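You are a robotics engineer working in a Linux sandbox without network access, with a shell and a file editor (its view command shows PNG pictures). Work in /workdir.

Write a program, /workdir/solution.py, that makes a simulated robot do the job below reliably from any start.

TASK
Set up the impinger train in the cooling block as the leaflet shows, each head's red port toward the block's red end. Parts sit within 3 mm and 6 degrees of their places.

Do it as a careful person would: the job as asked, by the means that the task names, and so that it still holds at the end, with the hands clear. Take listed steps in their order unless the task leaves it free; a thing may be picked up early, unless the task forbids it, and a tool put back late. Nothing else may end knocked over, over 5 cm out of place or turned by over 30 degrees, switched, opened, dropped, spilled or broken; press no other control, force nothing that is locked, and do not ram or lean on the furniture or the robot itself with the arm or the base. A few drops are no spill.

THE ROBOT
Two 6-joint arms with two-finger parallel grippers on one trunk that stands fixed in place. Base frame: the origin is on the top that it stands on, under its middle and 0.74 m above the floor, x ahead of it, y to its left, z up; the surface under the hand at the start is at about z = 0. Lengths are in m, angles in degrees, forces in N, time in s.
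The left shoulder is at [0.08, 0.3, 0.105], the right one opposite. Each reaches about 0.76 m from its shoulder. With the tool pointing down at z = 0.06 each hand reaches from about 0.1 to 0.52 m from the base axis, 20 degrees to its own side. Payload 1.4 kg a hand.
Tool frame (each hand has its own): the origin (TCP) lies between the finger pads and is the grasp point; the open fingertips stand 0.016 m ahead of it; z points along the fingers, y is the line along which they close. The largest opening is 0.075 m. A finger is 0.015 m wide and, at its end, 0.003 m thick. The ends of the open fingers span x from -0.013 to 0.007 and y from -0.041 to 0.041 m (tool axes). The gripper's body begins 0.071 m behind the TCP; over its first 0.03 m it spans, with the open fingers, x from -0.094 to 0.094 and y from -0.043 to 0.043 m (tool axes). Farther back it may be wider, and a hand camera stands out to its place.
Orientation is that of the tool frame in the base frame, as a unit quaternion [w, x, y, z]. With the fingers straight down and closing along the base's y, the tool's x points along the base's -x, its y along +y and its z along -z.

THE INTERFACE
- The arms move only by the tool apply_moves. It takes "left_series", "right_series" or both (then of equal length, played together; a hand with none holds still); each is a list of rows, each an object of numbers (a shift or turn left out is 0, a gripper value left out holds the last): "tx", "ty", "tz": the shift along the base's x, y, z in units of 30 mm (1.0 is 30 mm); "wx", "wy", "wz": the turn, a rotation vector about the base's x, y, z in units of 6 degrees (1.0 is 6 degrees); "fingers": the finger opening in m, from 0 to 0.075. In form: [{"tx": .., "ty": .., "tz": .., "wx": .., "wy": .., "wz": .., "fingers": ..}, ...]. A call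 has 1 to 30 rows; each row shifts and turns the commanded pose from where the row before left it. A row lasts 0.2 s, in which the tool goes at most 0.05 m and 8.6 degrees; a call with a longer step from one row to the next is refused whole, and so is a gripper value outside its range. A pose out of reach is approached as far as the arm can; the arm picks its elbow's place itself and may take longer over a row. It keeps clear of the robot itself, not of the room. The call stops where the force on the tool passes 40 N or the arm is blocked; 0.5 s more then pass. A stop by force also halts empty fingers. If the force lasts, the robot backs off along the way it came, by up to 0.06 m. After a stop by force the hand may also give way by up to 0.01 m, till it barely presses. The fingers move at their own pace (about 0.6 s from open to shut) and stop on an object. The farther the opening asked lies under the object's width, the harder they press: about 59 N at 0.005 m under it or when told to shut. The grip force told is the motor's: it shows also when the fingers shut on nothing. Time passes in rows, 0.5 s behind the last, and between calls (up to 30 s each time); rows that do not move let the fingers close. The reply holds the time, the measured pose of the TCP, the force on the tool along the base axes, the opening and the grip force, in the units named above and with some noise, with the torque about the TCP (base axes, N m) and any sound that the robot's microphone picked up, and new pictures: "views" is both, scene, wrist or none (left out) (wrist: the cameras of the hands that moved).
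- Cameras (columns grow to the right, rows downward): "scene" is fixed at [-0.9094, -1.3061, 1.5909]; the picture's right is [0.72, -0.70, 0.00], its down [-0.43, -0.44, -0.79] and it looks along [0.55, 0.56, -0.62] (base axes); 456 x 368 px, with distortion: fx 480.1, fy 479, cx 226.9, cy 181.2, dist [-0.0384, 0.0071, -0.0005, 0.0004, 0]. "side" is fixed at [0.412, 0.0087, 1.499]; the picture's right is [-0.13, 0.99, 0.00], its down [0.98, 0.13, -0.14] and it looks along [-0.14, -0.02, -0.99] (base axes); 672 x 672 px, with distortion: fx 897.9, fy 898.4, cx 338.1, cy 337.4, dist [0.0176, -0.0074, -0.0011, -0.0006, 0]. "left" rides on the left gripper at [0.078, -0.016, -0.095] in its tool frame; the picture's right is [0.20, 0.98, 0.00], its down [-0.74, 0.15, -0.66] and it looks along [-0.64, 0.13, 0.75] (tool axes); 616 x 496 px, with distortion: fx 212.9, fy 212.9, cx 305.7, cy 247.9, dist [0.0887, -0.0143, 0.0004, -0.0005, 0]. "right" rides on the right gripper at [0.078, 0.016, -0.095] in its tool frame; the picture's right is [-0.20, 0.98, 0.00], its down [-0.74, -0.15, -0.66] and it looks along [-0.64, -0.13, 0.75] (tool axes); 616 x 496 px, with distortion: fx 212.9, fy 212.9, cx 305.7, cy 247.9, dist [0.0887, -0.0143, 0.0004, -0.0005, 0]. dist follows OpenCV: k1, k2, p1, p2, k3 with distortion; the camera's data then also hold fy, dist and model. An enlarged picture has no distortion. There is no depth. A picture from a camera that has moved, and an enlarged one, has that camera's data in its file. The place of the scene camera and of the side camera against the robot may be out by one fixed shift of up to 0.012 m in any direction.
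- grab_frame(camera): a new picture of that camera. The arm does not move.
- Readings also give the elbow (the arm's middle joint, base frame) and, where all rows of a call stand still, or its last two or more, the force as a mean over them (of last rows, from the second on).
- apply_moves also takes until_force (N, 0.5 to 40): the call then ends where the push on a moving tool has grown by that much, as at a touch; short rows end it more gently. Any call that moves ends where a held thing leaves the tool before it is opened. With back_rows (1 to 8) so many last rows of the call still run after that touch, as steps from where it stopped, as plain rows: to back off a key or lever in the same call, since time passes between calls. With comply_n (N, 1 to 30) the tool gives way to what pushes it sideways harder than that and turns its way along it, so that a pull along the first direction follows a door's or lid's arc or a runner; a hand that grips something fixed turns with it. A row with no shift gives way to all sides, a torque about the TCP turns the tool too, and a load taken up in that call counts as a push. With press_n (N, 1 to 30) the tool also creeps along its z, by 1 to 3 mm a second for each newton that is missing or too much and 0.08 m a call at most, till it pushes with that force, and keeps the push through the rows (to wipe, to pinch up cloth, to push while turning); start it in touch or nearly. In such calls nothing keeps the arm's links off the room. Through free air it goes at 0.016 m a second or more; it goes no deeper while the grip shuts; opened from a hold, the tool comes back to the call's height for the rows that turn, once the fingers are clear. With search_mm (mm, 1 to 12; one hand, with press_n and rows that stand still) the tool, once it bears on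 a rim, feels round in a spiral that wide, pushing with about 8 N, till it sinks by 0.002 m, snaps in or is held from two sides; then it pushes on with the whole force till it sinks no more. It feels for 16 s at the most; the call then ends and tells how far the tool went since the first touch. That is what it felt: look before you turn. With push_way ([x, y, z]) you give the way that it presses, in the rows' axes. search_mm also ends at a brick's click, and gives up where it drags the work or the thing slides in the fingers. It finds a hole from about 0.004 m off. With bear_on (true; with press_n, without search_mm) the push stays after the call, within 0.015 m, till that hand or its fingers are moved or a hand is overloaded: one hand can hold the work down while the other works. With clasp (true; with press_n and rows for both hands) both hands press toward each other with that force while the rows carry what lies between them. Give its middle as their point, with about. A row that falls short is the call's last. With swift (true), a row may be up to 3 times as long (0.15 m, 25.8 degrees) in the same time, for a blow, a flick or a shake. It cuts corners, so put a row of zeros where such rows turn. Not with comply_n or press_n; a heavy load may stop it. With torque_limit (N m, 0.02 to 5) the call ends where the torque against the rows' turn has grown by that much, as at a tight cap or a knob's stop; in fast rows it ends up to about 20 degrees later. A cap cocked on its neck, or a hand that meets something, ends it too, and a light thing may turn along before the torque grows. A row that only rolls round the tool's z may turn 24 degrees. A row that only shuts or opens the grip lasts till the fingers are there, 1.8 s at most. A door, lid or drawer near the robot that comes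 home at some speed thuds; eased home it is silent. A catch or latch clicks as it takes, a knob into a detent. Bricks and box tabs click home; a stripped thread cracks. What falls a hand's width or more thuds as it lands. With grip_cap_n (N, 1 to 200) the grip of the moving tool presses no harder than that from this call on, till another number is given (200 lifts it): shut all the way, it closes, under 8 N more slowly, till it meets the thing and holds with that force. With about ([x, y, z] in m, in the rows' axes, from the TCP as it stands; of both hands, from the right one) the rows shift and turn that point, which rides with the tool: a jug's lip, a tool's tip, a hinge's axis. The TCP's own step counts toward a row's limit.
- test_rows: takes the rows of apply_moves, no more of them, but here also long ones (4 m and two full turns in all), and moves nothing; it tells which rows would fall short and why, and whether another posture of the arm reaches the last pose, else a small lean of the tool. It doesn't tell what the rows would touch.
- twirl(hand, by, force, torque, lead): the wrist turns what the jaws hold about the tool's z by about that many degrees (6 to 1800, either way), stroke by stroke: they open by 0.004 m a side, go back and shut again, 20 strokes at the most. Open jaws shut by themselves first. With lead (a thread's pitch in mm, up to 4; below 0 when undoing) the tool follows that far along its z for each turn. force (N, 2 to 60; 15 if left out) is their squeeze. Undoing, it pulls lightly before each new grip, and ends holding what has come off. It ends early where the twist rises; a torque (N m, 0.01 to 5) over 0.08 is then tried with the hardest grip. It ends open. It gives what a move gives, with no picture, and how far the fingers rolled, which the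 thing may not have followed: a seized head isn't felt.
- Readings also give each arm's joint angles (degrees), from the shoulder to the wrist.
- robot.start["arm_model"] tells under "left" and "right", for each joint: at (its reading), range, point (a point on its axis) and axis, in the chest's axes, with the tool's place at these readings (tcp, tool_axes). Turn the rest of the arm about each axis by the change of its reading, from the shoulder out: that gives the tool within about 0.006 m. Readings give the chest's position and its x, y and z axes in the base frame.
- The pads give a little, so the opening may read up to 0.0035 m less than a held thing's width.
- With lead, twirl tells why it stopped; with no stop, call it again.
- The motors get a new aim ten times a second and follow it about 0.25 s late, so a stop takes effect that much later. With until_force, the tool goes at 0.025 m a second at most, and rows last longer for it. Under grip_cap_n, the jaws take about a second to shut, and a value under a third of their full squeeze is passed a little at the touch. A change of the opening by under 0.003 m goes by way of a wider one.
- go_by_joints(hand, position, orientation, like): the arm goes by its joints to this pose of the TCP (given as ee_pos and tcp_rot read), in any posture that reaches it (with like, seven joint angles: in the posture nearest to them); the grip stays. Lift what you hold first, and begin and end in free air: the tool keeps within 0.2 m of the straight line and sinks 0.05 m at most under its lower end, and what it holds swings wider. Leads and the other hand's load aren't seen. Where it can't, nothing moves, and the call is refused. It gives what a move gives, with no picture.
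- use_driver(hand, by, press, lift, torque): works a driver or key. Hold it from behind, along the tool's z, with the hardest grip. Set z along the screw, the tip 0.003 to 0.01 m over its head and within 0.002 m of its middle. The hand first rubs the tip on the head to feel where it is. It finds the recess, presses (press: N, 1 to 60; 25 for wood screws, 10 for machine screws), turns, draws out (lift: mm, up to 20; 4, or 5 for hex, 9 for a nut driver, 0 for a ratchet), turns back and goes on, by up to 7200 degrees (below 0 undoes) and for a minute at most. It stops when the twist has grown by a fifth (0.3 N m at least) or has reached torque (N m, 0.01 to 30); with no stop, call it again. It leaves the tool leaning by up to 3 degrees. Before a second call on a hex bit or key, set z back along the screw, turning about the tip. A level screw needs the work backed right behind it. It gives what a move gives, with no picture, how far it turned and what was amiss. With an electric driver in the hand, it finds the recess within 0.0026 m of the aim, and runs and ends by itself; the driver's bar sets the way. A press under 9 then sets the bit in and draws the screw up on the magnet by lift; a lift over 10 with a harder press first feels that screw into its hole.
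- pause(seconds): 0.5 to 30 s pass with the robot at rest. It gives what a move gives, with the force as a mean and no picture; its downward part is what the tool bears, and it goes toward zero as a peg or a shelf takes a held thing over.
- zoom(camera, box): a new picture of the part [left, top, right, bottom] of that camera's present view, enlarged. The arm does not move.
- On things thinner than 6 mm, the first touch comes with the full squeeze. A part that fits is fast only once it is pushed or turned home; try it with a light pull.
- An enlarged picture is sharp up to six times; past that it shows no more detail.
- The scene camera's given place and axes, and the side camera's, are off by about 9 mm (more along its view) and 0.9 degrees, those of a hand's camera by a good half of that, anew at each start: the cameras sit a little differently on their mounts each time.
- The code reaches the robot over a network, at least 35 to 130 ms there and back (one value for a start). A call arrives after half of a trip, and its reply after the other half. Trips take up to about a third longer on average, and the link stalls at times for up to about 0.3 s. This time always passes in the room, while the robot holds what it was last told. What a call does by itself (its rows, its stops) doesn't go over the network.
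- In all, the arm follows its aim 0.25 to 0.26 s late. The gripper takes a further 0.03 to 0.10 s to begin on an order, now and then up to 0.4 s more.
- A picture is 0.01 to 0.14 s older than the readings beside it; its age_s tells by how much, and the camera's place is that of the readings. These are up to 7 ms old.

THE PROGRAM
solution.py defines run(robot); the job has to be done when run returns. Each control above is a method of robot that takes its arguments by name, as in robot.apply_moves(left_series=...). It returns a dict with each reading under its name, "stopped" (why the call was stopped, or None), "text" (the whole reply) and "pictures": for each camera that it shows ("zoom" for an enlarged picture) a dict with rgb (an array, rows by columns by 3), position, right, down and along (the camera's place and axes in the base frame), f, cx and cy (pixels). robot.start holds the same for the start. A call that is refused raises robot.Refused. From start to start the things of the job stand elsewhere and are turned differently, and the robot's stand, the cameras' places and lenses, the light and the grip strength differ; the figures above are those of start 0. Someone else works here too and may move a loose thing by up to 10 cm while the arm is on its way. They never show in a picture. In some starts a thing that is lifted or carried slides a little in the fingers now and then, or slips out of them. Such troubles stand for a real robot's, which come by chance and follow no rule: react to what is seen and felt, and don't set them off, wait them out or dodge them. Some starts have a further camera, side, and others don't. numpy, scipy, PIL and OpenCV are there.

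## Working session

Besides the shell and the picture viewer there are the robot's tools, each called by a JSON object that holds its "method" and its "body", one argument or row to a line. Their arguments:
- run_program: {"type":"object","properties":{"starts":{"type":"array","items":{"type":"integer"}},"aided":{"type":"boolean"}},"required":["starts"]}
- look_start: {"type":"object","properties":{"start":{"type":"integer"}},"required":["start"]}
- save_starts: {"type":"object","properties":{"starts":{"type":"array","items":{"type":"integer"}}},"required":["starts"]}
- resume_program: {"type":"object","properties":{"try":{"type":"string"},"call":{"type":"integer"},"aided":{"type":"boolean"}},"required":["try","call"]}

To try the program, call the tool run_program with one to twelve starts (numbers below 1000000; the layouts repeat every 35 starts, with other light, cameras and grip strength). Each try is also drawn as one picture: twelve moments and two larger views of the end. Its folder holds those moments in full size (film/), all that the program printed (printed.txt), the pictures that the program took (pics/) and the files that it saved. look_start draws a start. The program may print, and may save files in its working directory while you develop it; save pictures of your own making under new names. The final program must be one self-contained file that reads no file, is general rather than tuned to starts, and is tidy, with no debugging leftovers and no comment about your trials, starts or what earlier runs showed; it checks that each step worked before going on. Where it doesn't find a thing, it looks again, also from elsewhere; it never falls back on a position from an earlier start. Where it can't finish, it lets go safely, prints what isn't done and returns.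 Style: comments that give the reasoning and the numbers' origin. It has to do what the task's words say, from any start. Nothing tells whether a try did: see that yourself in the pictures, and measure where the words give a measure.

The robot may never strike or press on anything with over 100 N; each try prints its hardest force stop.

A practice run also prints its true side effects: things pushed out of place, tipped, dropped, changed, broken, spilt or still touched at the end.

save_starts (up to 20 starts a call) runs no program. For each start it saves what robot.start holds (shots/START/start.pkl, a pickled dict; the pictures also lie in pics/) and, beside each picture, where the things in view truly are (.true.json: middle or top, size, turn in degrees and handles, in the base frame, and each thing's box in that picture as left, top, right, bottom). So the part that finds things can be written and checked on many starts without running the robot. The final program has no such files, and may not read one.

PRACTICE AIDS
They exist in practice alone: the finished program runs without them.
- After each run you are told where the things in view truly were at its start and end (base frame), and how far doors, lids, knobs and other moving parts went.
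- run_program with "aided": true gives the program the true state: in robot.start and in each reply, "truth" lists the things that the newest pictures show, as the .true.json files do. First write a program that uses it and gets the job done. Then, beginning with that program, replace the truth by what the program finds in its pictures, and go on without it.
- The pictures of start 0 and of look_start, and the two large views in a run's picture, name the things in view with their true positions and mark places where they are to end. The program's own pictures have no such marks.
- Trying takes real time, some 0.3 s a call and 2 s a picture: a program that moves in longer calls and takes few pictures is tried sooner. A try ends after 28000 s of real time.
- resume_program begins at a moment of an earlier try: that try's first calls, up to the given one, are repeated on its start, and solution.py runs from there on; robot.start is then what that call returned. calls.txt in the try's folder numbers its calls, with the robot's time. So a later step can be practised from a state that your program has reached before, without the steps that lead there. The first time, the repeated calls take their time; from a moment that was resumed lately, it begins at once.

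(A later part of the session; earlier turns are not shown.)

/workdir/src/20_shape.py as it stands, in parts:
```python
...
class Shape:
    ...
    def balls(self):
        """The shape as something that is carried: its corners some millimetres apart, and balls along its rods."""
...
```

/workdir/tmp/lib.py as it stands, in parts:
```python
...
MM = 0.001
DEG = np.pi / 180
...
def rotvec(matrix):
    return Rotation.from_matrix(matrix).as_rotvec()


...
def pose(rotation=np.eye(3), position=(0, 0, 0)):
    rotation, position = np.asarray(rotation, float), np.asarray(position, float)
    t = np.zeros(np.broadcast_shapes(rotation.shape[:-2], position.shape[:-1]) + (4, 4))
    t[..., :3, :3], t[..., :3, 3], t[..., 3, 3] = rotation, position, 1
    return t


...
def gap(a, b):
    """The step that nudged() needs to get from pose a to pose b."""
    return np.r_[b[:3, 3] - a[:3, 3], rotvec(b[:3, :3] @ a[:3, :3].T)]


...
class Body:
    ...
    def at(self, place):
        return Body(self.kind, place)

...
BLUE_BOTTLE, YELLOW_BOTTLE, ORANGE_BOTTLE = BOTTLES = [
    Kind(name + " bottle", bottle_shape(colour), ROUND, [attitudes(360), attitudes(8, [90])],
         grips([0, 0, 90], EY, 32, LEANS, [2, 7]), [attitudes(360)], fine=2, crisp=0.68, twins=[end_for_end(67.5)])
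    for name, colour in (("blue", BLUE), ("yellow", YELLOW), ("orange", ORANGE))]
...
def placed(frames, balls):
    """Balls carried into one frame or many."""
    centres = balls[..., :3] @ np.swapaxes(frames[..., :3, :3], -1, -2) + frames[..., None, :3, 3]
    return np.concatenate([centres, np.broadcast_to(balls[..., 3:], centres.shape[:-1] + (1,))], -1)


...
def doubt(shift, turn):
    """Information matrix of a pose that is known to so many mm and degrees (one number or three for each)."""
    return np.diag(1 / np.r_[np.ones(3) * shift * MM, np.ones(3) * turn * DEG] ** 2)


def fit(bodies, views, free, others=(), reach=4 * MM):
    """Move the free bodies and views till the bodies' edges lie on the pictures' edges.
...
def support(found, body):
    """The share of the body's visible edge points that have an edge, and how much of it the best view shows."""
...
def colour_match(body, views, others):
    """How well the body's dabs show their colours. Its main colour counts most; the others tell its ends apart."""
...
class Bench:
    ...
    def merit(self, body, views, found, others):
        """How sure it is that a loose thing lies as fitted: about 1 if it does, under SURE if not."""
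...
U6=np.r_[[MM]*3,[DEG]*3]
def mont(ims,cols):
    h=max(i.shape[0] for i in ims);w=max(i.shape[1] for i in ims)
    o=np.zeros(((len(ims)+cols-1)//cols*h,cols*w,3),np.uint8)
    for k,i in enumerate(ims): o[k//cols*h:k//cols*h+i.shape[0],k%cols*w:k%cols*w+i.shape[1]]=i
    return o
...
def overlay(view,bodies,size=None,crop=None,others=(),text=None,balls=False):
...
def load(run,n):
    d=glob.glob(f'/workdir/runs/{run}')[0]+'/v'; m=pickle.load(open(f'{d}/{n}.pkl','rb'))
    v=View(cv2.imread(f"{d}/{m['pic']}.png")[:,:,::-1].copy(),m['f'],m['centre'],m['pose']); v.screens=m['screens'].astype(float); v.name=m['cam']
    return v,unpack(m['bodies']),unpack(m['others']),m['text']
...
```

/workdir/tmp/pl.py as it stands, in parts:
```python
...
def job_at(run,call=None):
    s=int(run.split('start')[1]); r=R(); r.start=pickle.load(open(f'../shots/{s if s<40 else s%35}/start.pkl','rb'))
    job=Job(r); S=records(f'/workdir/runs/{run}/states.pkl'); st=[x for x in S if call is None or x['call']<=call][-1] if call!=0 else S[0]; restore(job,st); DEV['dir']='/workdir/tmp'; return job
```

View /workdir/tmp/o.png

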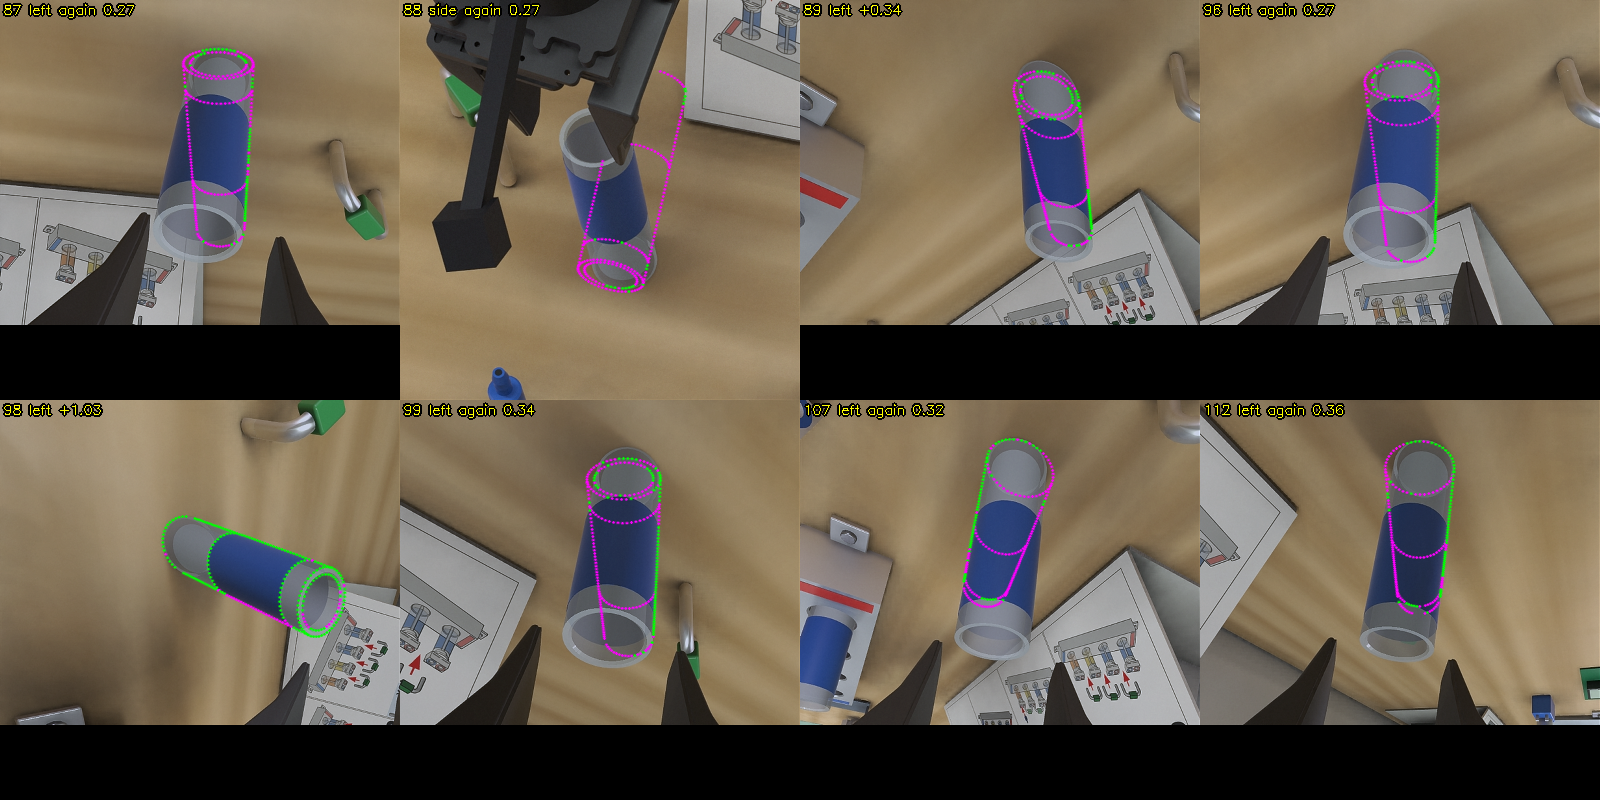

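```bash
cd /workdir; cat src/35_body.py src/40_fit.py src/45_search.py
```

```text
# ---------------------------------------------------------------------------
# The robot's own bulk, as balls (x, y, z, radius). Sizes (mm) are measured from pictures of it.
# ---------------------------------------------------------------------------

WIDE_OPEN = 75 * MM


def beads(a, b, radius, count):
    return np.c_[np.linspace(a, b, count), np.full(count, radius)] * MM


def finger_balls():
    """The finger on the tool's +y side when shut, with its carrier."""
    rows = []
    for z in (14.5, 12, 9, 5.5, 1.5, -3, -8.5, -15, -24, -36, -52, -72):
        half = np.interp(z, [-55, -45, -13, 0, 16], [25, 21.7, 8, 5.5, 2.8]) / 2
        rows.append(beads([6.5 - half, half, z], [finger_back(z) + half, half, z], half * 1.08, 5))
    return np.concatenate(rows)


def finger_outline():
    """What a hand's camera sees of its open fingers."""
    shape = Shape(1).box([0, 0, 0], [0.01] * 3)
    corners = np.array([[-50.7, 2.15, -36], [-18.7, 0, 0], [-5.05, 0, 16], [6, 0, 16],
                        [6, 2.8, 16], [6.3, 5.45, 0], [6.6, 7.95, -13], [6.6, 21.7, -45]]) * MM + EY * WIDE_OPEN / 2
    for side in (1, -1):
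        run = corners * [1, side, 1]
        for a, b, out in zip(run, run[1:], [-EY * side] * 3 + [EZ] + [EY * side] * 3):
            shape.line(a, b, EX, EX, out, DARK)
    return shape.dabs([[0, 0, 0]], DARK)


FINGER = finger_balls()
FINGERS = Kind("fingers", finger_outline(), ONE_WAY, [])
PALM = np.concatenate([beads([-83, y, -75], [-4, y, -75], 15, 5) for y in (-34, -11, 11, 34)]
                      + [beads([-82, 0, -97], [-82, 0, -97], 17, 1), beads([-44, 0, -105], [-44, 0, -166], 33, 3),
                         beads([-5, 0, -120], [62, 0, -117], 14, 4)])
CAMERA_CASE = beads([89, -18, -107], [89, 18, -107], 19, 2)  # of the left hand, of the right hand
LINKS = [beads([0, 0, -80], [12, 0, 0], 50, 3),
         np.r_[beads([0, 0, 45], [0, 0, 215], 42, 5), beads([0, 0, 264], [0, 0, 264], 55, 1)],
         np.r_[beads([40, 0, 45], [40, 0, 45], 55, 1), beads([90, 0, 60], [245, 0, 60], 42, 5)],
         beads([35, 0, -30], [40, 0, -74], 42, 2)]
MAST = Kind("mast", Shape().turned(0, 50, 48, 48, None).turned(50, 100, 40, 34, None)
            .cone([0, 0, 70], [-330, 0, 620], 22, 22).cone([-330, 0, 620], [-330, 0, 900], 25, 25)
            .cone([-330, 0, 900], [-170, 0, 930], 30, 45).dabs([[0, 0, 0]], DARK), ONE_WAY, [])
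FOOT_PLATE = Kind("foot plate", Shape().box([0, 0, 2.5], [76, 200, 5]).dabs([[0, 0, 0]], DARK), ONE_WAY, [])


def jaw_balls(opening):
    """Both fingers at one opening or at many."""
    one = FINGER + np.asarray(opening)[..., None, None] * [0, 0.5, 0, 0]
    return np.concatenate([one, one * [1, -1, 1, 1]], -2)


def placed(frames, balls):
    """Balls carried into one frame or many."""
    centres = balls[..., :3] @ np.swapaxes(frames[..., :3, :3], -1, -2) + frames[..., None, :3, 3]
    return np.concatenate([centres, np.broadcast_to(balls[..., 3:], centres.shape[:-1] + (1,))], -1)


# ---------------------------------------------------------------------------
# Pictures, and fitting shapes to their edges
# ---------------------------------------------------------------------------

def colour_table():
    """How well each colour of a balanced picture (64 levels a channel) suits each named colour."""
    levels = (np.arange(64, dtype=np.float32) + 0.5) / 64
    cube = np.stack(np.meshgrid(levels, levels, levels, indexing="ij"), -1).reshape(-1, 1, 3)
    hue, vivid, bright = cv2.cvtColor(cube, cv2.COLOR_RGB2HSV)[:, 0].T

    def tint(middle, sure, never, pale, full):
        off = np.abs((hue - middle + 180) % 360 - 180)
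        return ramp(off, never, sure) * ramp(vivid, pale, full) * ramp(vivid * bright, 0.04, 0.09)

    # The bench is at hue 33 and saturation 0.5, so yellow and orange have to be more vivid than that.
    table = np.ones((10, len(hue)), np.float32)
    table[RED] = tint(358, 10, 19, 0.2, 0.36)
    table[BLUE] = tint(222, 18, 35, 0.24, 0.42)
    table[GREEN] = tint(130, 25, 50, 0.14, 0.3)
    table[YELLOW] = tint(49, 6, 11, 0.5, 0.68)
    table[ORANGE] = tint(21, 6, 11, 0.6, 0.75)
    table[WHITE] = ramp(vivid, 0.32, 0.18) * ramp(bright, 0.26, 0.42)
    table[PALE] = ramp(vivid, 0.46, 0.32) * ramp(bright, 0.16, 0.26)  # white in the shade, lit by the bench
    table[DARK] = ramp(vivid * bright, 0.13, 0.07) * ramp(bright, 0.68, 0.5)
    table[SLATE] = ramp(np.abs(hue - 212), 60, 30) * ramp(vivid, 0.03, 0.09) * ramp(vivid, 0.55, 0.42)
    return table


COLOUR_TABLE = colour_table()


def colour_index(rgb):
    level = (rgb.astype(np.uint8) >> 2).astype(np.int32)
    return level[..., 0] << 12 | level[..., 1] << 6 | level[..., 2]


def screened(points, balls):
    """Which points lie behind any of the balls; both are given in a camera's frame."""
    if not len(points):
        return np.zeros(0, bool)
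    balls = balls[balls[:, 2] > 1.2 * balls[:, 3]]
    rays, far = unit(points), norm(balls[:, :3])
    seen_within = np.arcsin(np.minimum((balls[:, 3] + 0.8 * MM) / far, 1))
    middle = rays.mean(0)
    near = angle_between(balls[:, :3], middle) < angle_between(rays, middle).max() + seen_within
    behind = norm(points)[:, None] > (far - balls[:, 3])[near]
    return (behind & (rays @ unit(balls[near, :3]).T > np.cos(seen_within[near]))).any(1)


class View:
    """A picture without distortion, its camera's pose, and the parts of the robot that may be in its way."""

    def __init__(self, rgb, f, centre, place, robot=np.zeros((0, 4))):
        self.levels = [rgb]
        self.f, self.centre, self.pose = f, np.array(centre, float), place
        self.screens = placed(inverse(place), robot)
        self.size = np.array(rgb.shape[1::-1])

    @property
    def eye(self):
        return self.pose[:3, 3]

    def level(self, k):
        """The picture halved k times."""
        while len(self.levels) <= k:
            self.levels.append(cv2.pyrDown(self.levels[-1]))
        return self.levels[k]

    def project(self, points):
        local = (points - self.eye) @ self.pose[:3, :3]
        return local[..., :2] / np.maximum(local[..., 2:], 1e-6) * self.f + self.centre

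    def rays(self, pixels):
        flat = (np.asarray(pixels, float) - self.centre) / self.f
        return unit(np.concatenate([flat, np.ones_like(flat[..., :1])], -1) @ self.pose[:3, :3].T)

    def scale(self, point):
        """Pixels to the metre at that point."""
        return self.f / max((point - self.eye) @ self.pose[:3, 2], 0.02)

    def holds(self, pixels, border=2):
        return ((pixels > border) & (pixels < self.size - 1 - border)).all(-1)

    def blocked(self, points, bodies=()):
        """Which points the robot (kept in the camera's frame) or the bodies hide."""
        return screened(apply(inverse(self.pose), points), self.screens) | hidden(self.eye, points, bodies, -0.3 * MM)


class Edges:
    """Edges of a picture that may belong to the visible edge points of a body: up to three for each point."""

    def __init__(self, body, view, others, reach):
        self.body, self.view = body, view
        self.scale = view.scale(body.middle)
        reach = max(reach * self.scale, 3.0)
        self.pixel = 2 ** int(np.clip(np.ceil(np.log2(reach / 12)), 0, 3))
        eye = apply(inverse(body.pose), view.eye)
        every = max(1, int(2.5 * self.pixel / (body.shape.spacing * self.scale)))
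        place, tangent, out, colour, keep = body.shape.contour(eye, every)
        keep[keep] = ~body.shape.hides(eye, place[keep], -0.3 * MM - body.shape.rounded)
        self.possible = keep.sum()
        points = apply(body.pose, place)
        keep &= view.holds(view.project(points), 3 * self.pixel)
        keep[keep] = ~view.blocked(points[keep], [other for other in others if other is not body])
        self.points, self.colour, self.count = place[keep], colour[keep], int(keep.sum())
        if not self.count:
            return
        self.pixels = view.project(points[keep])
        along = unit(view.project(apply(body.pose, self.points + 1e-4 * tangent[keep])) - self.pixels)
        outward = view.project(apply(body.pose, self.points + 1e-4 * out[keep])) - self.pixels
        self.normal = along[:, ::-1] * [1, -1]
        self.normal *= np.where(np.sum(self.normal * outward, 1) < 0, -1, 1)[:, None]
        self.search(along, int(np.ceil(reach / self.pixel)) + 3)

    def search(self, along, half):
        image = self.view.level(int(np.log2(self.pixel)))
        line = self.pixels[:, None] / self.pixel + self.normal[:, None] * np.arange(-half, half + 1)[:, None]
        profile = np.mean([cv2.remap(image, (line + along[:, None] * side).astype(np.float32), None,
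                                     cv2.INTER_LINEAR, borderMode=cv2.BORDER_REPLICATE)
                           for side in (-1.2, 0, 1.2)], axis=0, dtype=np.float32)
        change = profile[:, 2:] - profile[:, :-2]
        grey = change.mean(-1)
        # A change of hue counts double: shadows and highlights change the brightness alone.
        slope = np.sqrt(grey ** 2 + 4 * np.mean((change - grey[..., None]) ** 2, -1))
        before, peak, after = slope[:, :-2], slope[:, 1:-1], slope[:, 2:]
        suits = COLOUR_TABLE[self.colour[:, None], colour_index(profile)]
        inner, outer = np.maximum(suits[:, :-4], suits[:, 1:-3]), suits[:, 4:]
        strength = peak ** 2 / (peak ** 2 + 10 ** 2) * (peak >= before) * (peak > after) * (0.08 + 0.92 * inner)
        strength *= np.where(self.colour[:, None] >= RED, 1 - 0.6 * outer, 1)
        exact = np.arange(2 - half, half - 1) + 0.5 * (before - after) / np.minimum(before - 2 * peak + after, -1e-6)
        best = np.argsort(-strength, axis=1)[:, :3]
        self.strength = np.take_along_axis(strength, best, 1)
        self.offset = np.clip(np.take_along_axis(exact, best, 1), -half, half) * self.pixel

    def misses(self):
        """How far (pixels) each candidate lies outside its edge point, at the poses as they are now."""
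        moved = self.view.project(apply(self.body.pose, self.points)) - self.pixels
        return self.offset - np.sum(moved * self.normal, 1)[:, None]

    def pulls(self, blur):
        """Each point's miss and weight, with candidates weighed by their nearness; and the width used."""
        width = max(blur * self.scale, 0.7 * self.pixel)
        misses = self.misses()
        weight = self.strength * np.exp(-0.5 * (misses / width) ** 2)
        total = weight.sum(1) + 1e-9
        return (weight * misses).sum(1) / total, total / (total + 0.15), width

    def agreement(self, blur=0.4 * MM):
        """For each point, from 0 to 1, how clearly the picture has an edge there."""
        width = max(blur * self.scale, 0.9 * self.pixel)
        return (self.strength * np.exp(-0.5 * (self.misses() / width) ** 2)).max(1)

    def slopes(self):
        """The points, and how their pixels move along the normals as they shift."""
        points = apply(self.body.pose, self.points)
        local = (points - self.view.eye) @ self.view.pose[:3, :3]
        inward = -np.sum(self.normal * local[:, :2], 1) / local[:, 2]
        return points, np.c_[self.normal, inward] * (self.view.f / local[:, 2:]) @ self.view.pose[:3, :3].T


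def doubt(shift, turn):
    """Information matrix of a pose that is known to so many mm and degrees (one number or three for each)."""
    return np.diag(1 / np.r_[np.ones(3) * shift * MM, np.ones(3) * turn * DEG] ** 2)


def fit(bodies, views, free, others=(), reach=4 * MM):
    """Move the free bodies and views till the bodies' edges lie on the pictures' edges.

    free maps each of them to the information that ties it to its present pose.
    Returns the last Edges and, for each free one, its covariance.
    """
    slot = {node: slice(6 * k, 6 * k + 6) for k, node in enumerate(free)}
    anchor = {node: node.pose for node in free}
    scene = list(bodies) + [other for other in others if other not in bodies]
    reaches = [reach / 2.2 ** k for k in range(8) if reach / 2.2 ** k > 1.2 * MM] + [0.9 * MM]
    for reach in reaches:
        found = [Edges(body, view, scene, reach) for body in bodies for view in views]
        found = [edges for edges in found if edges.count > 5]
        for blur in reach * np.array([0.5, 0.4, 0.3, 0.22, 0.16]):
            matrix, pull = np.zeros((6 * len(free),) * 2), np.zeros(6 * len(free))
            for node, information in free.items():
                matrix[slot[node], slot[node]] = information
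                pull[slot[node]] = information @ gap(node.pose, anchor[node])
            for edges in found:
                miss, weight, width = edges.pulls(blur)
                points, slope = edges.slopes()
                rows = np.zeros((edges.count, len(pull)))
                for node, sign in ((edges.body, 1), (edges.view, -1)):
                    if node in slot:
                        rows[:, slot[node]] = sign * np.c_[slope, np.cross(points - node.pose[:3, 3], slope)]
                # Neighbouring points err alike, so each counts as if it were twice as unsure as the width.
                weighed = rows.T * (weight / (2 * width) ** 2)
                matrix += weighed @ rows
                pull += weighed @ miss
            step = np.linalg.solve(matrix, pull)
            for node in free:
                node.pose = nudged(node.pose, step[slot[node]])
    spread = np.linalg.inv(matrix)
    return found, {node: spread[slot[node], slot[node]] for node in free}


def support(found, body):
    """The share of the body's visible edge points that have an edge, and how much of it the best view shows."""
    own = [edges for edges in found if edges.body is body]
    if not own:
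        return 0.0, 0.0
    return (float(np.concatenate([edges.agreement() for edges in own]).mean()),
            max(edges.count / edges.possible for edges in own))


# ---------------------------------------------------------------------------
# Searching a picture for a thing
# ---------------------------------------------------------------------------

def white_balance(rgb):
    """Channel gains that make the room's grey things grey and give the bench its usual brightness."""
    pixels = cv2.pyrDown(rgb).reshape(-1, 3).astype(float)
    pixels = pixels[(pixels.max(1) < 245) & (pixels.min(1) > 25)]
    gains = np.ones(3)
    for limit in (0.3, 0.22, 0.15):
        even = pixels * gains
        grey = pixels[np.ptp(even, axis=1) < limit * even.max(1)]
        if len(grey) > 50:
            gains = grey.mean() / grey.mean(0)
    even = pixels * gains
    bench = even[even[:, 0] > 1.4 * even[:, 2], 0]
    return gains * (np.clip(160 / np.median(bench), 0.8, 1.8) if len(bench) > 50 else 1)


def grid(size, step=1):
    return np.stack(np.meshgrid(np.arange(0, size[0], step), np.arange(0, size[1], step)), -1)


def at_height(view, rays, z):
    return view.eye + rays * ((z - view.eye[2]) / np.minimum(rays[..., 2], -0.05))[..., None]


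class Clues:
    """A picture shrunk to two pixels a search step: its colours, its edges' directions, and what known things cover."""
    HEIGHTS = np.array([3, 11, 18, 28, 38, 55, 75, 94, 103, 130]) * MM

    def __init__(self, view, spot, step, known):
        shrink = min(1.0, 2 / (step * view.scale(spot)))
        image = cv2.resize(view.level(0), None, fx=shrink, fy=shrink, interpolation=cv2.INTER_AREA)
        self.view = View(image, view.f * shrink, (view.centre + 0.5) * shrink - 0.5, view.pose)
        self.colours, self.whiteness, self.scale = colour_index(image), image.min(-1), self.view.scale(spot)
        shades = image.astype(np.float32)
        shades = 2 * shades - shades.mean(-1, keepdims=True)
        dx, dy = cv2.Sobel(shades, -1, 1, 0) / 8, cv2.Sobel(shades, -1, 0, 1) / 8
        xx, xy, yy = (dx * dx).mean(-1), (dx * dy).mean(-1), (dy * dy).mean(-1)
        # With doubled angles, an edge counts for a line along it and against one across it.
        self.grain = [cv2.GaussianBlur(part / (xx + yy + 4 ** 2), (0, 0), 0.8) for part in (yy - xx, -2 * xy)]
        # Below this height a pixel's line of sight is behind something known.
        rays = self.view.rays(grid(self.view.size, 2) + 0.5)
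        cover = np.zeros(rays.shape[:2], np.float32)
        for z in self.HEIGHTS:
            still = cover >= cover.max() if z == self.HEIGHTS[0] else still
            still[still] = view.blocked(at_height(view, rays[still], z), known)
            cover[still] = z
        self.cover = np.repeat(np.repeat(cover, 2, 0), 2, 1)[:image.shape[0], :image.shape[1]].copy()
        self.cover[[0, -1]] = self.cover[:, [0, -1]] = 1

    def suits(self, colour):
        return COLOUR_TABLE[colour][self.colours]

    def patches(self, colour, widest):
        """Like suits(); but much in the room is white, so white counts only where it is no wider than that."""
        if colour != WHITE or widest > 0.2:
            return self.suits(colour)
        width = int(widest * self.scale) // 2 * 2 + 3
        return self.suits(colour) * ramp(cv2.morphologyEx(self.whiteness, cv2.MORPH_TOPHAT, np.ones((width, width))), 6.0, 30)

    def lookup(self, local):
        """Flat pixel numbers of points given in the camera's frame."""
        zoom = np.float32(self.view.f) / np.maximum(local[..., 2], 1e-3)
        column, row = (np.clip(local[..., k] * zoom + np.float32(self.view.centre[k] + 0.5), 0,
                               self.view.size[k] - 1).astype(np.int32) for k in (0, 1))
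        return row * int(self.view.size[0]) + column


def guesses(kind, view, spot, span, floors, known, count):
    """The likeliest distinct poses of a thing that rests within a span of the spot, on one of the floors.

    Every pixel of its colour is tried as the place of each of its first two
    dabs, in every resting pose. The other dabs weed these out; edges rank the rest.
    """
    clues = Clues(view, spot, kind.fine, known)
    shape, turn = kind.shape, kind.rests[:, :3, :3]
    eyes = (view.eye - spot) @ turn + shape.middle
    to_camera = np.swapaxes(turn, 1, 2) @ view.pose[:3, :3]

    def laid(points):
        heights = np.einsum("rkj,rj->rk", points, turn[:, 2]) + kind.rests[:, 2, 3:]
        return (points @ to_camera).astype(np.float32), heights.astype(np.float32)

    dabs, colours, _ = shape.painted(eyes)
    all_round = np.flatnonzero(norm(shape.paint[:, 3:6]) == 0)
    dabs, dab_heights = laid(dabs)
    suits = {colour: cv2.dilate(clues.suits(colour), np.ones((3, 3))).ravel() for colour in set(colours[all_round])}
    points, tangents, _, _, facing = shape.contour(eyes, 3)
    chosen = np.argsort(-1.0 * facing - np.arange(facing.shape[1]) * 0.618 % 1, axis=1)[:, :72, None]
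    (points, heights), (tangents, _) = (laid(np.take_along_axis(a, chosen, 1)) for a in (points, tangents))
    cover, (straight, slanted) = clues.cover.ravel(), (part.ravel() for part in clues.grain)

    def ranked(rays, below, anchor, floor):
        ray, rest = np.nonzero(dab_heights[:, anchor] + floor + 3 * MM > below[:, None])
        far = (dab_heights[rest, anchor] + floor - view.eye[2]) / rays[ray, 2]
        origin = (rays @ view.pose[:3, :3])[ray].astype(np.float32) * far[:, None].astype(np.float32) - dabs[rest, anchor]
        score = np.zeros(len(rest), np.float32)
        for k in all_round[all_round != anchor]:
            pixel = clues.lookup(origin + dabs[rest, k])
            unseen = cover[pixel] > dab_heights[rest, k] + floor
            score -= np.where(unseen, 1.2 / len(all_round), 1 - suits[colours[k]][pixel])
            keep = score > -max(0.95, 0.25 * len(all_round))
            origin, rest, score = origin[keep], rest[keep], score[keep]
        for stage, share in ((slice(0, 12), 5), (slice(12, 32), 4), (slice(32, 72), 8)):
            local, along = origin[:, None] + points[rest, stage], tangents[rest, stage]
            pixel = clues.lookup(local)
            du, dv = (along[..., k] * local[..., 2] - along[..., 2] * local[..., k] for k in (0, 1))
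            match = (straight[pixel] * (du * du - dv * dv) + slanted[pixel] * 2 * du * dv) / (du * du + dv * dv + 1e-9)
            score += np.where(cover[pixel] > heights[rest, stage] + floor + 3 * MM, 0.15, match).sum(1)
            keep = np.argsort(-score)[:max(200, len(score) // share)]
            origin, rest, score = origin[keep], rest[keep], score[keep]
        return score, pose(turn[rest], apply(view.pose, origin))

    rays, below = clues.view.rays(grid(clues.view.size, 2)), clues.cover[::2, ::2]
    found = [(np.zeros(0), np.zeros((0, 4, 4)))]
    for floor, anchor in itertools.product(floors, (0, 1)):
        off = at_height(view, rays, floor + np.median(dab_heights[:, anchor])) - spot
        use = clues.patches(colours[anchor], kind.patch_widths[anchor])[::2, ::2] > 0.3
        use &= (norm(off[..., :2]) < span) & (rays[..., 2] < -0.1)
        use &= below < floor + dab_heights[:, anchor].max() + 3 * MM
        batches = 1 + use.sum() * len(turn) // 60000  # keeps the arrays small
        found += [ranked(rays[use][k::batches], below[use][k::batches], anchor, floor) for k in range(min(batches, 25))]
    scores, poses = (np.concatenate(column) for column in zip(*found))
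    poses, best = poses[np.argsort(-scores)], []
    probes = np.c_[[shape.middle, shape.middle + EZ * shape.radius], [1, 1]].T
    while len(poses) and len(best) < count:
        best.append(poses[0])
        moved = np.abs((poses - poses[0]) @ probes).max((1, 2))
        rolled = np.abs(poses[:, :3, 0] @ poses[0, :3, 0]) < (0.75 if len(kind.alike) < 3 else -1)
        poses = poses[(moved > 4 * kind.fine) | rolled]
    return [Body(kind, place) for place in best]


def colour_spots(kind, view, middle, half, known):
    """Places within a box of the bench that show the thing's colour, those that nothing known explains first."""
    clues = Clues(view, middle, 4 * MM, known)
    height = apply(kind.rests[0], kind.shape.paint[0, :3])[2]
    places = at_height(view, clues.view.rays(grid(clues.view.size)), max(height, 20 * MM))
    inside = (np.abs(places - middle)[..., :2] < half).all(-1) & (clues.cover < 0.1)
    explained = cv2.dilate(clues.cover, np.ones((9, 9))) > 0
    weight = (clues.patches(kind.colour, kind.patch_widths[1]) * inside * np.where(explained, 0.1, 1)).astype(np.float32)
    weight = cv2.GaussianBlur(weight, (0, 0), 0.15 * kind.shape.radius * clues.view.scale(middle))
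    spots = []
    while weight.max() > 0.06 and len(spots) < 10:
        best = np.unravel_index(weight.argmax(), weight.shape)
        spots.append((places[best], weight[best] > 0.11))
        weight[norm(places - places[best]) < max(0.9 * kind.shape.radius, 30 * MM)] = 0
    return spots


def colour_match(body, views, others):
    """How well the body's dabs show their colours. Its main colour counts most; the others tell its ends apart."""
    seen = {}
    for view in views:
        eye = apply(inverse(body.pose), view.eye)
        places, colours, keep = body.shape.painted(eye)
        faces = body.shape.paint[:, 3:6]
        keep &= (norm(faces) == 0) | ~body.shape.hides(eye, places + faces * MM, 0)
        places = apply(body.pose, places)
        keep &= view.holds(view.project(places), 4) & ~view.blocked(places, [b for b in others if b is not body])
        around = grid((3, 3)).reshape(-1, 2) - 1
        for (u, v), colour in zip(np.round(view.project(places[keep])).astype(int), colours[keep]):
            shades = view.level(0)[v + around[:, 1], u + around[:, 0]]
            seen.setdefault(colour, []).append(COLOUR_TABLE[colour, colour_index(shades)].max())
    main = np.mean(seen.pop(body.kind.colour, sum(seen.values(), [0.35])))
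    return float(min(1, main / 0.7) * (0.78 + 0.22 * np.mean([np.mean(marks) for marks in seen.values()] or [0.7])))
```

```bash
cd /workdir/tmp; cat > t40.py <<'E'
from pl import *
job=job_at('017_start8',154); b=job.bench
for t in b.things: print(t.kind.name,t.middle/MM,rotvec(t.pose[:3,:3])/DEG)
v,bs,o,t=load('017_start8',87)
body=[t for t in b.things if t.kind is BLUE_BOTTLE and t not in job.train][0]
for reach in (5,10,15):
  for tie in (doubt([8,8,2],15),doubt([6,6,2],1),doubt([8,8,5],1)):
    x=body.at(body.pose); found,_=fit([x],[v],{x:tie},o,reach*MM); print(reach,support(found,x),b.merit(x,[v],found,o),gap(body.pose,x.pose)/U6)
cv2.imwrite('o.png',mont([overlay(v,[body],600),overlay(v,[x],600)],2))
E
python3 t40.py; grep -n "blue bottle" ../runs/017_start8/note.txt | head; grep "adjust\|mount" ../runs/017_start8/note.txt
```

```text
mast [-153.5     0.    487.11] [0. 0. 0.]
foot plate [ 60.  300.    2.5] [0. 0. 0.]
foot plate [  60.  -300.     2.5] [0. 0. 0.]
cooling block [378.49  -9.17  20.  ] [ 0.    0.   89.89]
leaflet [637.87  37.9  132.42] [0.02 0.04 0.47]
fittings rack [224.23 -28.03   8.58] [ 0.03 -0.26 91.29]
head stand [ 316.62 -301.19   48.44] [-0.19 -0.12  1.18]
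orange bottle [310.74  29.87  49.66] [-0.57  0.69  1.23]
bridge [ 490.94 -110.37   22.43] [ -0.03   0.11 -82.19]
bridge [94.52 95.23 21.65] [-0.16  0.25 68.34]
nozzle [292.94 -19.24  20.38] [ 0.18 -0.06 12.45]
head [316.1  203.33  14.97] [ 19.39 108.37 103.49]
head [ 166.9  -220.21   18.49] [-78.59 -51.2   51.52]
head [ 282.95 -238.12   23.3 ] [ -20.12  117.   -117.12]
head [ 438.1  -388.23   14.61] [ -29.76 -109.09  110.84]
blue bottle [454.09 257.24  49.72] [0.21 0.11 8.26]
bridge [501.59 345.39  18.87] [ 0.22 -0.03 47.39]
blue bottle [378.89  96.32  58.41] [ -0.04   0.03 -60.06]
yellow bottle [315.43 368.27  48.61] [-0.19  0.26  0.34]
nipple [358.96 282.81  14.67] [-0.79 -0.9  -6.12]
5 (0.6446652221293778, np.float64(1.0)) 0.2925475163294552 [-1.93 -0.74 -3.19 -0.05  0.14  2.57]
5 (0.6596379560441439, np.float64(1.0)) 0.29934210671383854 [-2.28 -0.72 -2.61 -0.06 -0.01  0.  ]
5 (0.661653917655804, np.float64(1.0)) 0.3002569452102579 [-2.28 -0.72 -2.64 -0.06  0.    0.  ]
10 (0.6523714262116119, np.float64(1.0)) 0.29604457307642684 [-2.11 -0.73 -2.9  -0.06  0.09 -1.34]
10 (0.6590683771049354, np.float64(1.0)) 0.2990836331708287 [-2.29 -0.72 -2.61 -0.06 -0.    0.  ]
10 (0.6596997991324975, np.float64(1.0)) 0.2993701709575405 [-2.28 -0.71 -2.64 -0.06  0.    0.  ]
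15 (0.6511884897129723, np.float64(1.0)) 0.29550775935858825 [-2.11 -0.73 -2.86 -0.06  0.06 -2.29]
15 (0.6593890925179149, np.float64(1.0)) 0.29922917304841945 [-2.29 -0.71 -2.62 -0.06 -0.    0.  ]
15 (0.659071286063202, np.float64(1.0)) 0.29908495324904416 [-2.28 -0.71 -2.63 -0.06  0.   -0.  ]
64: 132  234  27 c80 examine blue bottle side [451.27 259.72  68.  ] 1.01 #56
69: 142  262  31 c90 examine blue bottle scene [260.64 301.32  68.  ] 1.05 #63
90: 197  351  38 c125 TAKE blue bottle [266.86 292.73  47.96] left cost 0.05 w 32 [ -4. -21. 129.  58.   1.   3.] [ 0.  0. 60.]
96: 208  369  39 c134 INSERT 1 blue bottle cost 0.00 facing -150 [-35.  17.  90.  59.  -5. -25.]
113: 236  425  40 c154 TAKE blue bottle [454.09 257.24  49.72] left cost 0.08 w 32 [-7. 20. 88. 57.  0.  0.] [ 0.  0. 60.]
116: 243  435  40 c160 TROUBLE the blue bottle was not where it had been
117: 253  450  41 c166 examine blue bottle side [442.12 248.92  68.  ] 1.06 #90
119: 256  459  42 c172 examine blue bottle scene [443.78 261.58  68.  ] 1.07 #93
121: 261  464  43 c174 TAKE blue bottle [453.37 258.06  48.04] left cost 0.26 w 32 [ -7.  21.  86.  60.  -8. -35.] [ 0.  0. 60.]
124: 270  476  43 c179 TROUBLE the blue bottle was not where it had been
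   9   14   2 c6 mount left 0.84 [ 1.07 -9.03 -4.63 -0.38  0.26  0.16]
  14   21   2 c8 adjust 1 [0.   0.   0.   0.   0.08 0.  ] [376.15 -11.01   0.  ]
  18   26   2 c10 adjust 2 [0.63 0.06 1.45 0.95 0.4  1.83] [375.34 -11.37   0.  ]
  20   30   3 c12 adjust 3 [0.83 0.68 1.27 0.63 0.54 1.53] [376.11 -10.78   0.  ]
  26   37   3 c14 adjust 4 [0.8  0.62 1.63 0.66 0.67 1.31] [376.36 -10.66   0.  ]
  28   41   3 c16 adjust 5 [0.9  0.77 1.93 0.36 0.83 1.21] [376.5  -10.98   0.  ]
  30   45   3 c18 adjust 6 [1.04 0.77 1.89 0.39 0.87 1.2 ] [376.41 -11.     0.  ]
  39   56   3 c21 mount right 0.96 [-3.21 -0.66 -8.87 -0.22 -0.1   0.07]
  43   63   4 c23 adjust 7 [0.95 0.71 1.76 0.36 0.81 1.11] [377.25  -9.09   0.  ]
  46   67   4 c25 adjust 8 [0.9  0.67 1.67 0.37 0.78 1.09] [378.55  -8.78   0.  ]
  48   71   5 c27 adjust 9 [0.97 0.82 1.62 0.53 0.74 1.04] [378.65  -9.18   0.  ]
  51   75   5 c29 adjust 10 [0.91 0.78 1.66 0.53 0.85 1.01] [378.46  -9.16   0.  ]
  54   79   5 c31 adjust 11 [0.87 0.83 1.57 0.62 0.87 0.97] [378.51  -9.33   0.  ]
  56   82   5 c33 adjust 12 [0.88 0.85 1.54 0.69 0.79 1.01] [378.49  -9.17   0.  ]
```

View /workdir/tmp/o.png

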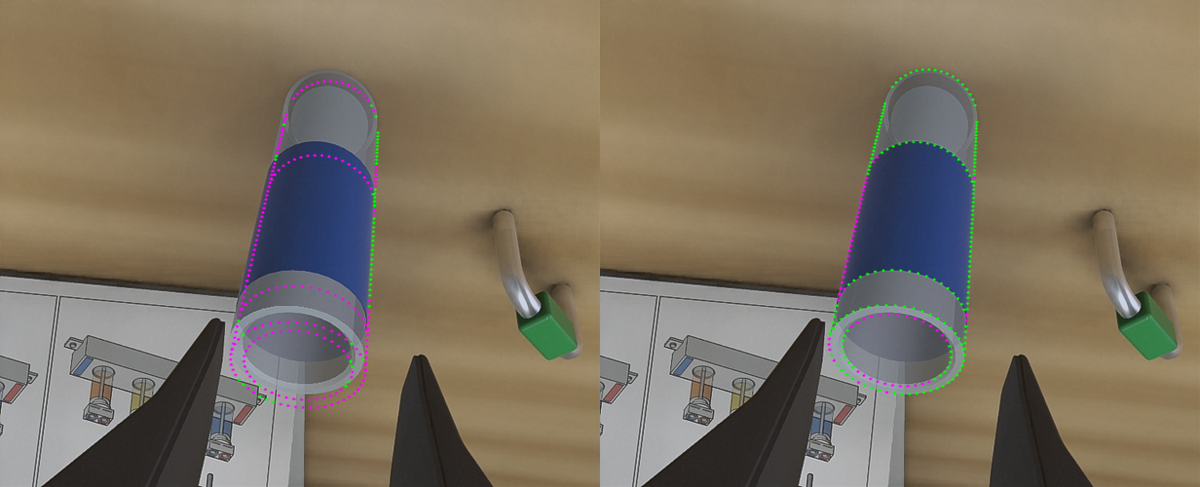

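```bash
cd /workdir/tmp; cat >> t40.py <<'E'
print(colour_match(x,[v],o)); balls=placed(x.pose,x.shape.balls); print(len(balls),np.round(balls[:,2]/MM),np.round(balls[:,3]/MM))
E
python3 t40.py | tail -8; cat ../src/20_shape.py
```

```text
10 (0.6596997991324975, np.float64(1.0)) 0.2993701709575405 [-2.28 -0.71 -2.64 -0.06  0.    0.  ]
15 (0.6511884897129723, np.float64(1.0)) 0.29550775935858825 [-2.11 -0.73 -2.86 -0.06  0.06 -2.29]
15 (0.6593890925179149, np.float64(1.0)) 0.29922917304841945 [-2.29 -0.71 -2.62 -0.06 -0.    0.  ]
15 (0.659071286063202, np.float64(1.0)) 0.29908495324904416 [-2.28 -0.71 -2.63 -0.06  0.   -0.  ]
0.934
51 [ -5.  -5.  -5.  -5.  -5.  -5.  -5.  -5.  -5.  -5.  -5.  -5.  37.  37.  37.  37.  37.  37.  37.  37.  37.  37.  37.  37.  89.  89.  89.  89.  89.  89.  89.  89.  89.
  89.  89.  89. 100. 100. 100. 100. 100. 100. 100. 100. 100. 100. 100. 100.  10.  53.  69.] [ 0.  0.  0.  0.  0.  0.  0.  0.  0.  0.  0.  0.  0.  0.  0.  0.  0.  0.  0.  0.  0.  0.  0.  0.  0.  0.  0.  0.  0.  0.  0.  0.  0.  0.  0.  0.  0.  0.  0.  0.  0.  0.
  0.  0.  0.  0.  0.  0. 16. 16. 16.]


# ---------------------------------------------------------------------------
# Shapes: boxes and cones serve for seeing, for hiding and for keeping clear
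# ---------------------------------------------------------------------------

ANY, WHITE, PALE, DARK, SLATE, RED, BLUE, GREEN, YELLOW, ORANGE = range(10)


def frame_along(z):
    """Some rotation whose third axis is z."""
    z = unit(z)
    x = unit(np.cross(EY if abs(z[1]) < 0.9 else EX, z))
    return np.c_[x, np.cross(z, x), z]


class Shape:
    """A rigid thing. It is described in mm and kept in m.

    An edge point is a row: place, tangent, the normals of its two faces, the
    way out of the coloured side, and that side's colour.
    """

    def __init__(self, spacing=1.5):
        self.spacing, self.rounded = spacing * MM, 0
        self.boxes, self.cones, self.edges, self.outlines, self.paint = [], [], [], [], []

    def steps(self, length, least=1):
        count = max(least, int(np.ceil(length / self.spacing - 0.01)))
        return (np.arange(count)[:, None] + 0.5) / count

    def add_edges(self, *columns, colour):
        rows = np.concatenate(np.broadcast_arrays(*columns), axis=1)
        self.edges.append(np.c_[rows, np.full(len(rows), colour)])

    def line(self, a, b, face_a, face_b, out, colour):
        self.add_edges(a + (b - a) * self.steps(norm(b - a)), unit(b - a), face_a, face_b, out, colour=colour)

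    def box(self, middle, size, colour=None, turn=np.eye(3), rounded=0):
        """A box; with a colour, its edges are looked for. Rounded edges show a little farther in."""
        middle, half = np.multiply(middle, MM), np.multiply(size, MM / 2)
        self.boxes.append((pose(turn, middle), half))
        if colour is None:
            return self
        self.rounded = max(self.rounded, 0.3 * rounded * MM)
        inner = half - 0.3 * rounded * MM
        for k, s, t in itertools.product(range(3), (-1, 1), (-1, 1)):
            i, j = (k + 1) % 3, (k + 2) % 3
            a, b = turn[:, i] * s, turn[:, j] * t
            centre, reach = middle + a * inner[i] + b * inner[j], turn[:, k] * (half[k] - rounded * MM)
            self.line(centre - reach, centre + reach, a, b, a + b, colour)
        return self

    def cone(self, a, b, radius_a, radius_b, colour=None):
        """A cut cone from a to b; with a colour, its two outlines are looked for."""
        a, b = np.multiply(a, MM), np.multiply(b, MM)
        length, radius, widening = norm(b - a), radius_a * MM, (radius_b - radius_a) * MM
        self.cones.append((pose(frame_along(b - a), a), np.array([length, radius, widening / length])))
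        if colour is not None:
            t = self.steps(length)
            self.outlines.append(np.c_[a + (b - a) * t, unit(b - a) + 0 * t, radius + widening * t,
                                       widening / length + 0 * t, colour + 0 * t])
        return self

    def turned(self, low, high, radius_low, radius_high, colour, rims=""):
        """A cone about the z axis, with a sharp rim at its "low" and/or "high" end."""
        self.cone(EZ * low, EZ * high, radius_low, radius_high, colour)
        slope = (radius_high - radius_low) / (high - low)
        if "low" in rims:
            self.ring(EZ * low, radius_low, colour, face=-EZ, slope=slope)
        if "high" in rims:
            self.ring(EZ * high, radius_high, colour, slope=slope)
        return self

    def ring(self, middle, radius, colour, face=EZ, slope=None, inside=True):
        """A circle round the z direction: drawn on a face, round a wall (no face), or a rim between both."""
        t = 2 * np.pi * self.steps(2 * np.pi * radius * MM, 8)
        out, along = np.cos(t) * EX + np.sin(t) * EY, np.cos(t) * EY - np.sin(t) * EX
        side = 1 if inside else -1
        if face is None:
            faces = out, out, EZ * side
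        elif slope is None:
            faces = face, face, out * side
        else:
            wall = unit(out - EZ * slope)
            faces = face, wall, face + wall
        self.add_edges(np.multiply(middle, MM) + out * radius * MM, along, *faces, colour=colour)
        return self

    def stripe(self, middle, half_a, half_b, colour):
        """A painted rectangle that faces the way of half_a x half_b."""
        middle, a, b = np.multiply([middle, half_a, half_b], MM)
        face = unit(np.cross(a, b))
        for out, reach in ((a, b), (-a, b), (b, a), (-b, a)):
            self.line(middle + out - reach, middle + out + reach, face, face, unit(out), colour)
        return self.dabs((middle + np.linspace(-0.7, 0.7, 4)[:, None] * a) / MM, colour, face)

    def dabs(self, places, colour, face=(0, 0, 0), skin=0):
        """Places that must show this colour from the side of their face, or from any side without one.

        With a skin, the colour is on a wall of that radius round the z axis.
        """
        self.paint += [np.r_[np.multiply(place, MM), face, skin * MM, colour] for place in places]
        return self

    def painted(self, eye):
        """The dabs for an eye (or many eyes) in the shape's frame: place, colour, facing."""
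        sight = unit(eye[..., None, :] - self.paint[:, :3])
        facing = np.sum(sight * self.paint[:, 3:6], -1) >= 0.25 * norm(self.paint[:, 3:6])
        return self.paint[:, :3] + unit(sight * [1, 1, 0]) * self.paint[:, 6:7], self.paint[:, 7].astype(int), facing

    def done(self):
        self.edges = np.concatenate(self.edges) if self.edges else np.zeros((0, 16))
        self.outlines = np.concatenate(self.outlines) if self.outlines else np.zeros((0, 9))
        self.paint = np.reshape(self.paint, (-1, 8))
        self.box_frames = inverse(np.reshape([b[0] for b in self.boxes], (-1, 4, 4)))
        self.box_halves = np.reshape([b[1] for b in self.boxes], (-1, 1, 3))
        self.cone_frames = inverse(np.reshape([c[0] for c in self.cones], (-1, 4, 4)))
        self.cone_sizes = np.reshape([c[1] for c in self.cones], (-1, 3)).T[..., None]
        self.corners = self.hull_points()
        self.low, self.high = self.corners.min(0), self.corners.max(0)
        self.middle = (self.low + self.high) / 2
        self.radius = norm(self.corners - self.middle).max()
        return self

    def balls(self):
        """The shape as something that is carried: its corners some millimetres apart, and balls along its rods."""
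        apart = np.triu(cdist(self.corners, self.corners) < 2.5 * MM, 1)
        keep = np.ones(len(apart), bool)
        for k in range(len(apart)):
            keep &= ~(apart[k] & keep[k])
        rods = [np.r_[apply(frame, EZ * z), r] for frame, (length, r, _) in self.cones
                for z in np.arange(r, length - r, max(r, 5 * MM))]
        return np.r_[np.c_[self.corners[keep], np.zeros(keep.sum())], np.reshape(rods, (-1, 4))]

    def hull_points(self):
        signs = np.array(list(itertools.product((-1, 1), repeat=3)))
        t = np.arange(12)[:, None] * np.pi / 6
        circle = np.cos(t) * EX + np.sin(t) * EY
        return np.concatenate([apply(frame, signs * half) for frame, half in self.boxes]
                              + [apply(frame, np.r_[circle * r, circle * (r + slope * length) + EZ * length])
                                 for frame, (length, r, slope) in self.cones])

    def contour(self, eye, every=1):
        """Edge points for an eye (or many eyes) in the shape's frame: place, tangent, way out, colour, facing."""
        eye = eye[..., None, :]
        e, o = self.edges[::every], self.outlines[::every]
        sight = unit(eye - e[:, :3])
        facing = np.maximum(np.sum(sight * e[:, 6:9], -1), np.sum(sight * e[:, 9:12], -1)) > 0.12
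        parts = [np.broadcast_arrays(e[:, :3], e[:, 3:6], e[:, 12:15], sight)[:3] + (facing,)]
        centre, axis, radius, slope = o[:, :3], o[:, 3:6], o[:, 6:7], o[:, 7:8]
        height = np.sum((eye - centre) * axis, -1, keepdims=True)
        across = eye - centre - height * axis
        cosine = (radius + slope * height) / np.maximum(norm(across), 1e-9)[..., None]
        across, sine = unit(across), np.sqrt(np.maximum(1 - cosine ** 2, 0))
        sideways = np.cross(axis, across) * sine
        for out in (across * cosine + sideways, across * cosine - sideways):
            parts.append((centre + radius * out, axis + slope * out, out, sine[..., 0] > 0.3))
        place, tangent, out = (np.concatenate([p[k] for p in parts], -2) for k in range(3))
        colour = np.r_[e[:, 15], o[:, 8], o[:, 8]].astype(int)
        return place, tangent, out, colour, np.concatenate([p[3] for p in parts], -1)

    @staticmethod
    def into(frames, points):
        return points @ np.swapaxes(frames[:, :3, :3], 1, 2) + frames[:, None, :3, 3]

    def hides(self, eye, points, grow):
        """Which sight lines from the points to the eye pass through the shape, grown by so much."""
        hidden = np.zeros(len(points), bool)
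        if self.boxes:
            p = self.into(self.box_frames, points)
            d = self.into(self.box_frames, eye[None]) - p + 1e-12
            a, b = (-self.box_halves - grow - p) / d, (self.box_halves + grow - p) / d
            hidden |= (np.maximum(np.minimum(a, b).max(-1), 0) < np.minimum(np.maximum(a, b).min(-1), 1)).any(0)
        if self.cones:
            p = self.into(self.cone_frames, points)
            d = self.into(self.cone_frames, eye[None]) - p + 1e-12
            length, radius, slope = self.cone_sizes
            a, b = (-grow - p[..., 2]) / d[..., 2], (length + grow - p[..., 2]) / d[..., 2]
            first, last = np.maximum(np.minimum(a, b), 0), np.minimum(np.maximum(a, b), 1)
            r, dr = radius + grow + slope * p[..., 2], slope * d[..., 2]
            square = d[..., 0] ** 2 + d[..., 1] ** 2 - dr ** 2 + 1e-18
            linear = p[..., 0] * d[..., 0] + p[..., 1] * d[..., 1] - r * dr
            constant = p[..., 0] ** 2 + p[..., 1] ** 2 - r ** 2
            t = np.stack([first, last, np.clip(-linear / square, first, last)])
            hidden |= ((((square * t + 2 * linear) * t).min(0) + constant < 0) & (first < last)).any(0)
        return hidden

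    def distance(self, points):
        """Distance of points from the surface, below 0 inside."""
        found = []
        if self.boxes:
            over = np.abs(self.into(self.box_frames, points)) - self.box_halves
            found.append(norm(np.maximum(over, 0)) + np.minimum(over.max(-1), 0))
        if self.cones:
            p = self.into(self.cone_frames, points)
            length, radius, slope = self.cone_sizes
            a = np.hypot(p[..., 0], p[..., 1]) - radius - slope * np.clip(p[..., 2], 0, length)
            b = np.abs(p[..., 2] - length / 2) - length / 2
            found.append(np.hypot(np.maximum(a, 0), np.maximum(b, 0)) + np.minimum(np.maximum(a, b), 0))
        return np.concatenate(found).min(0)


class Body:
    """A thing of some kind at a place."""

    def __init__(self, kind, place):
        self.kind, self.shape, self.pose = kind, kind.shape, place

    @property
    def middle(self):
        return apply(self.pose, self.shape.middle)

    @property
    def corners(self):
        return apply(self.pose, self.shape.corners)

    def at(self, place):
        return Body(self.kind, place)

    def distance(self, points):
        return self.shape.distance(apply(inverse(self.pose), points))


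def hidden(eye, points, bodies, grow):
    """Which points are hidden from the eye by any of the bodies."""
    result = np.zeros(len(points), bool)
    if not len(points):
        return result
    sight = points - eye
    length = norm(sight)
    for body in bodies:
        to_middle = body.middle - eye
        along = np.clip(sight @ to_middle / length, 0, length)
        near = ~result & (norm(to_middle - sight * (along / length)[:, None]) < body.shape.radius + abs(grow))
        if near.any():
            back = inverse(body.pose)
            result[near] = body.shape.hides(apply(back, eye), apply(back, points[near]), grow)
    return result
```

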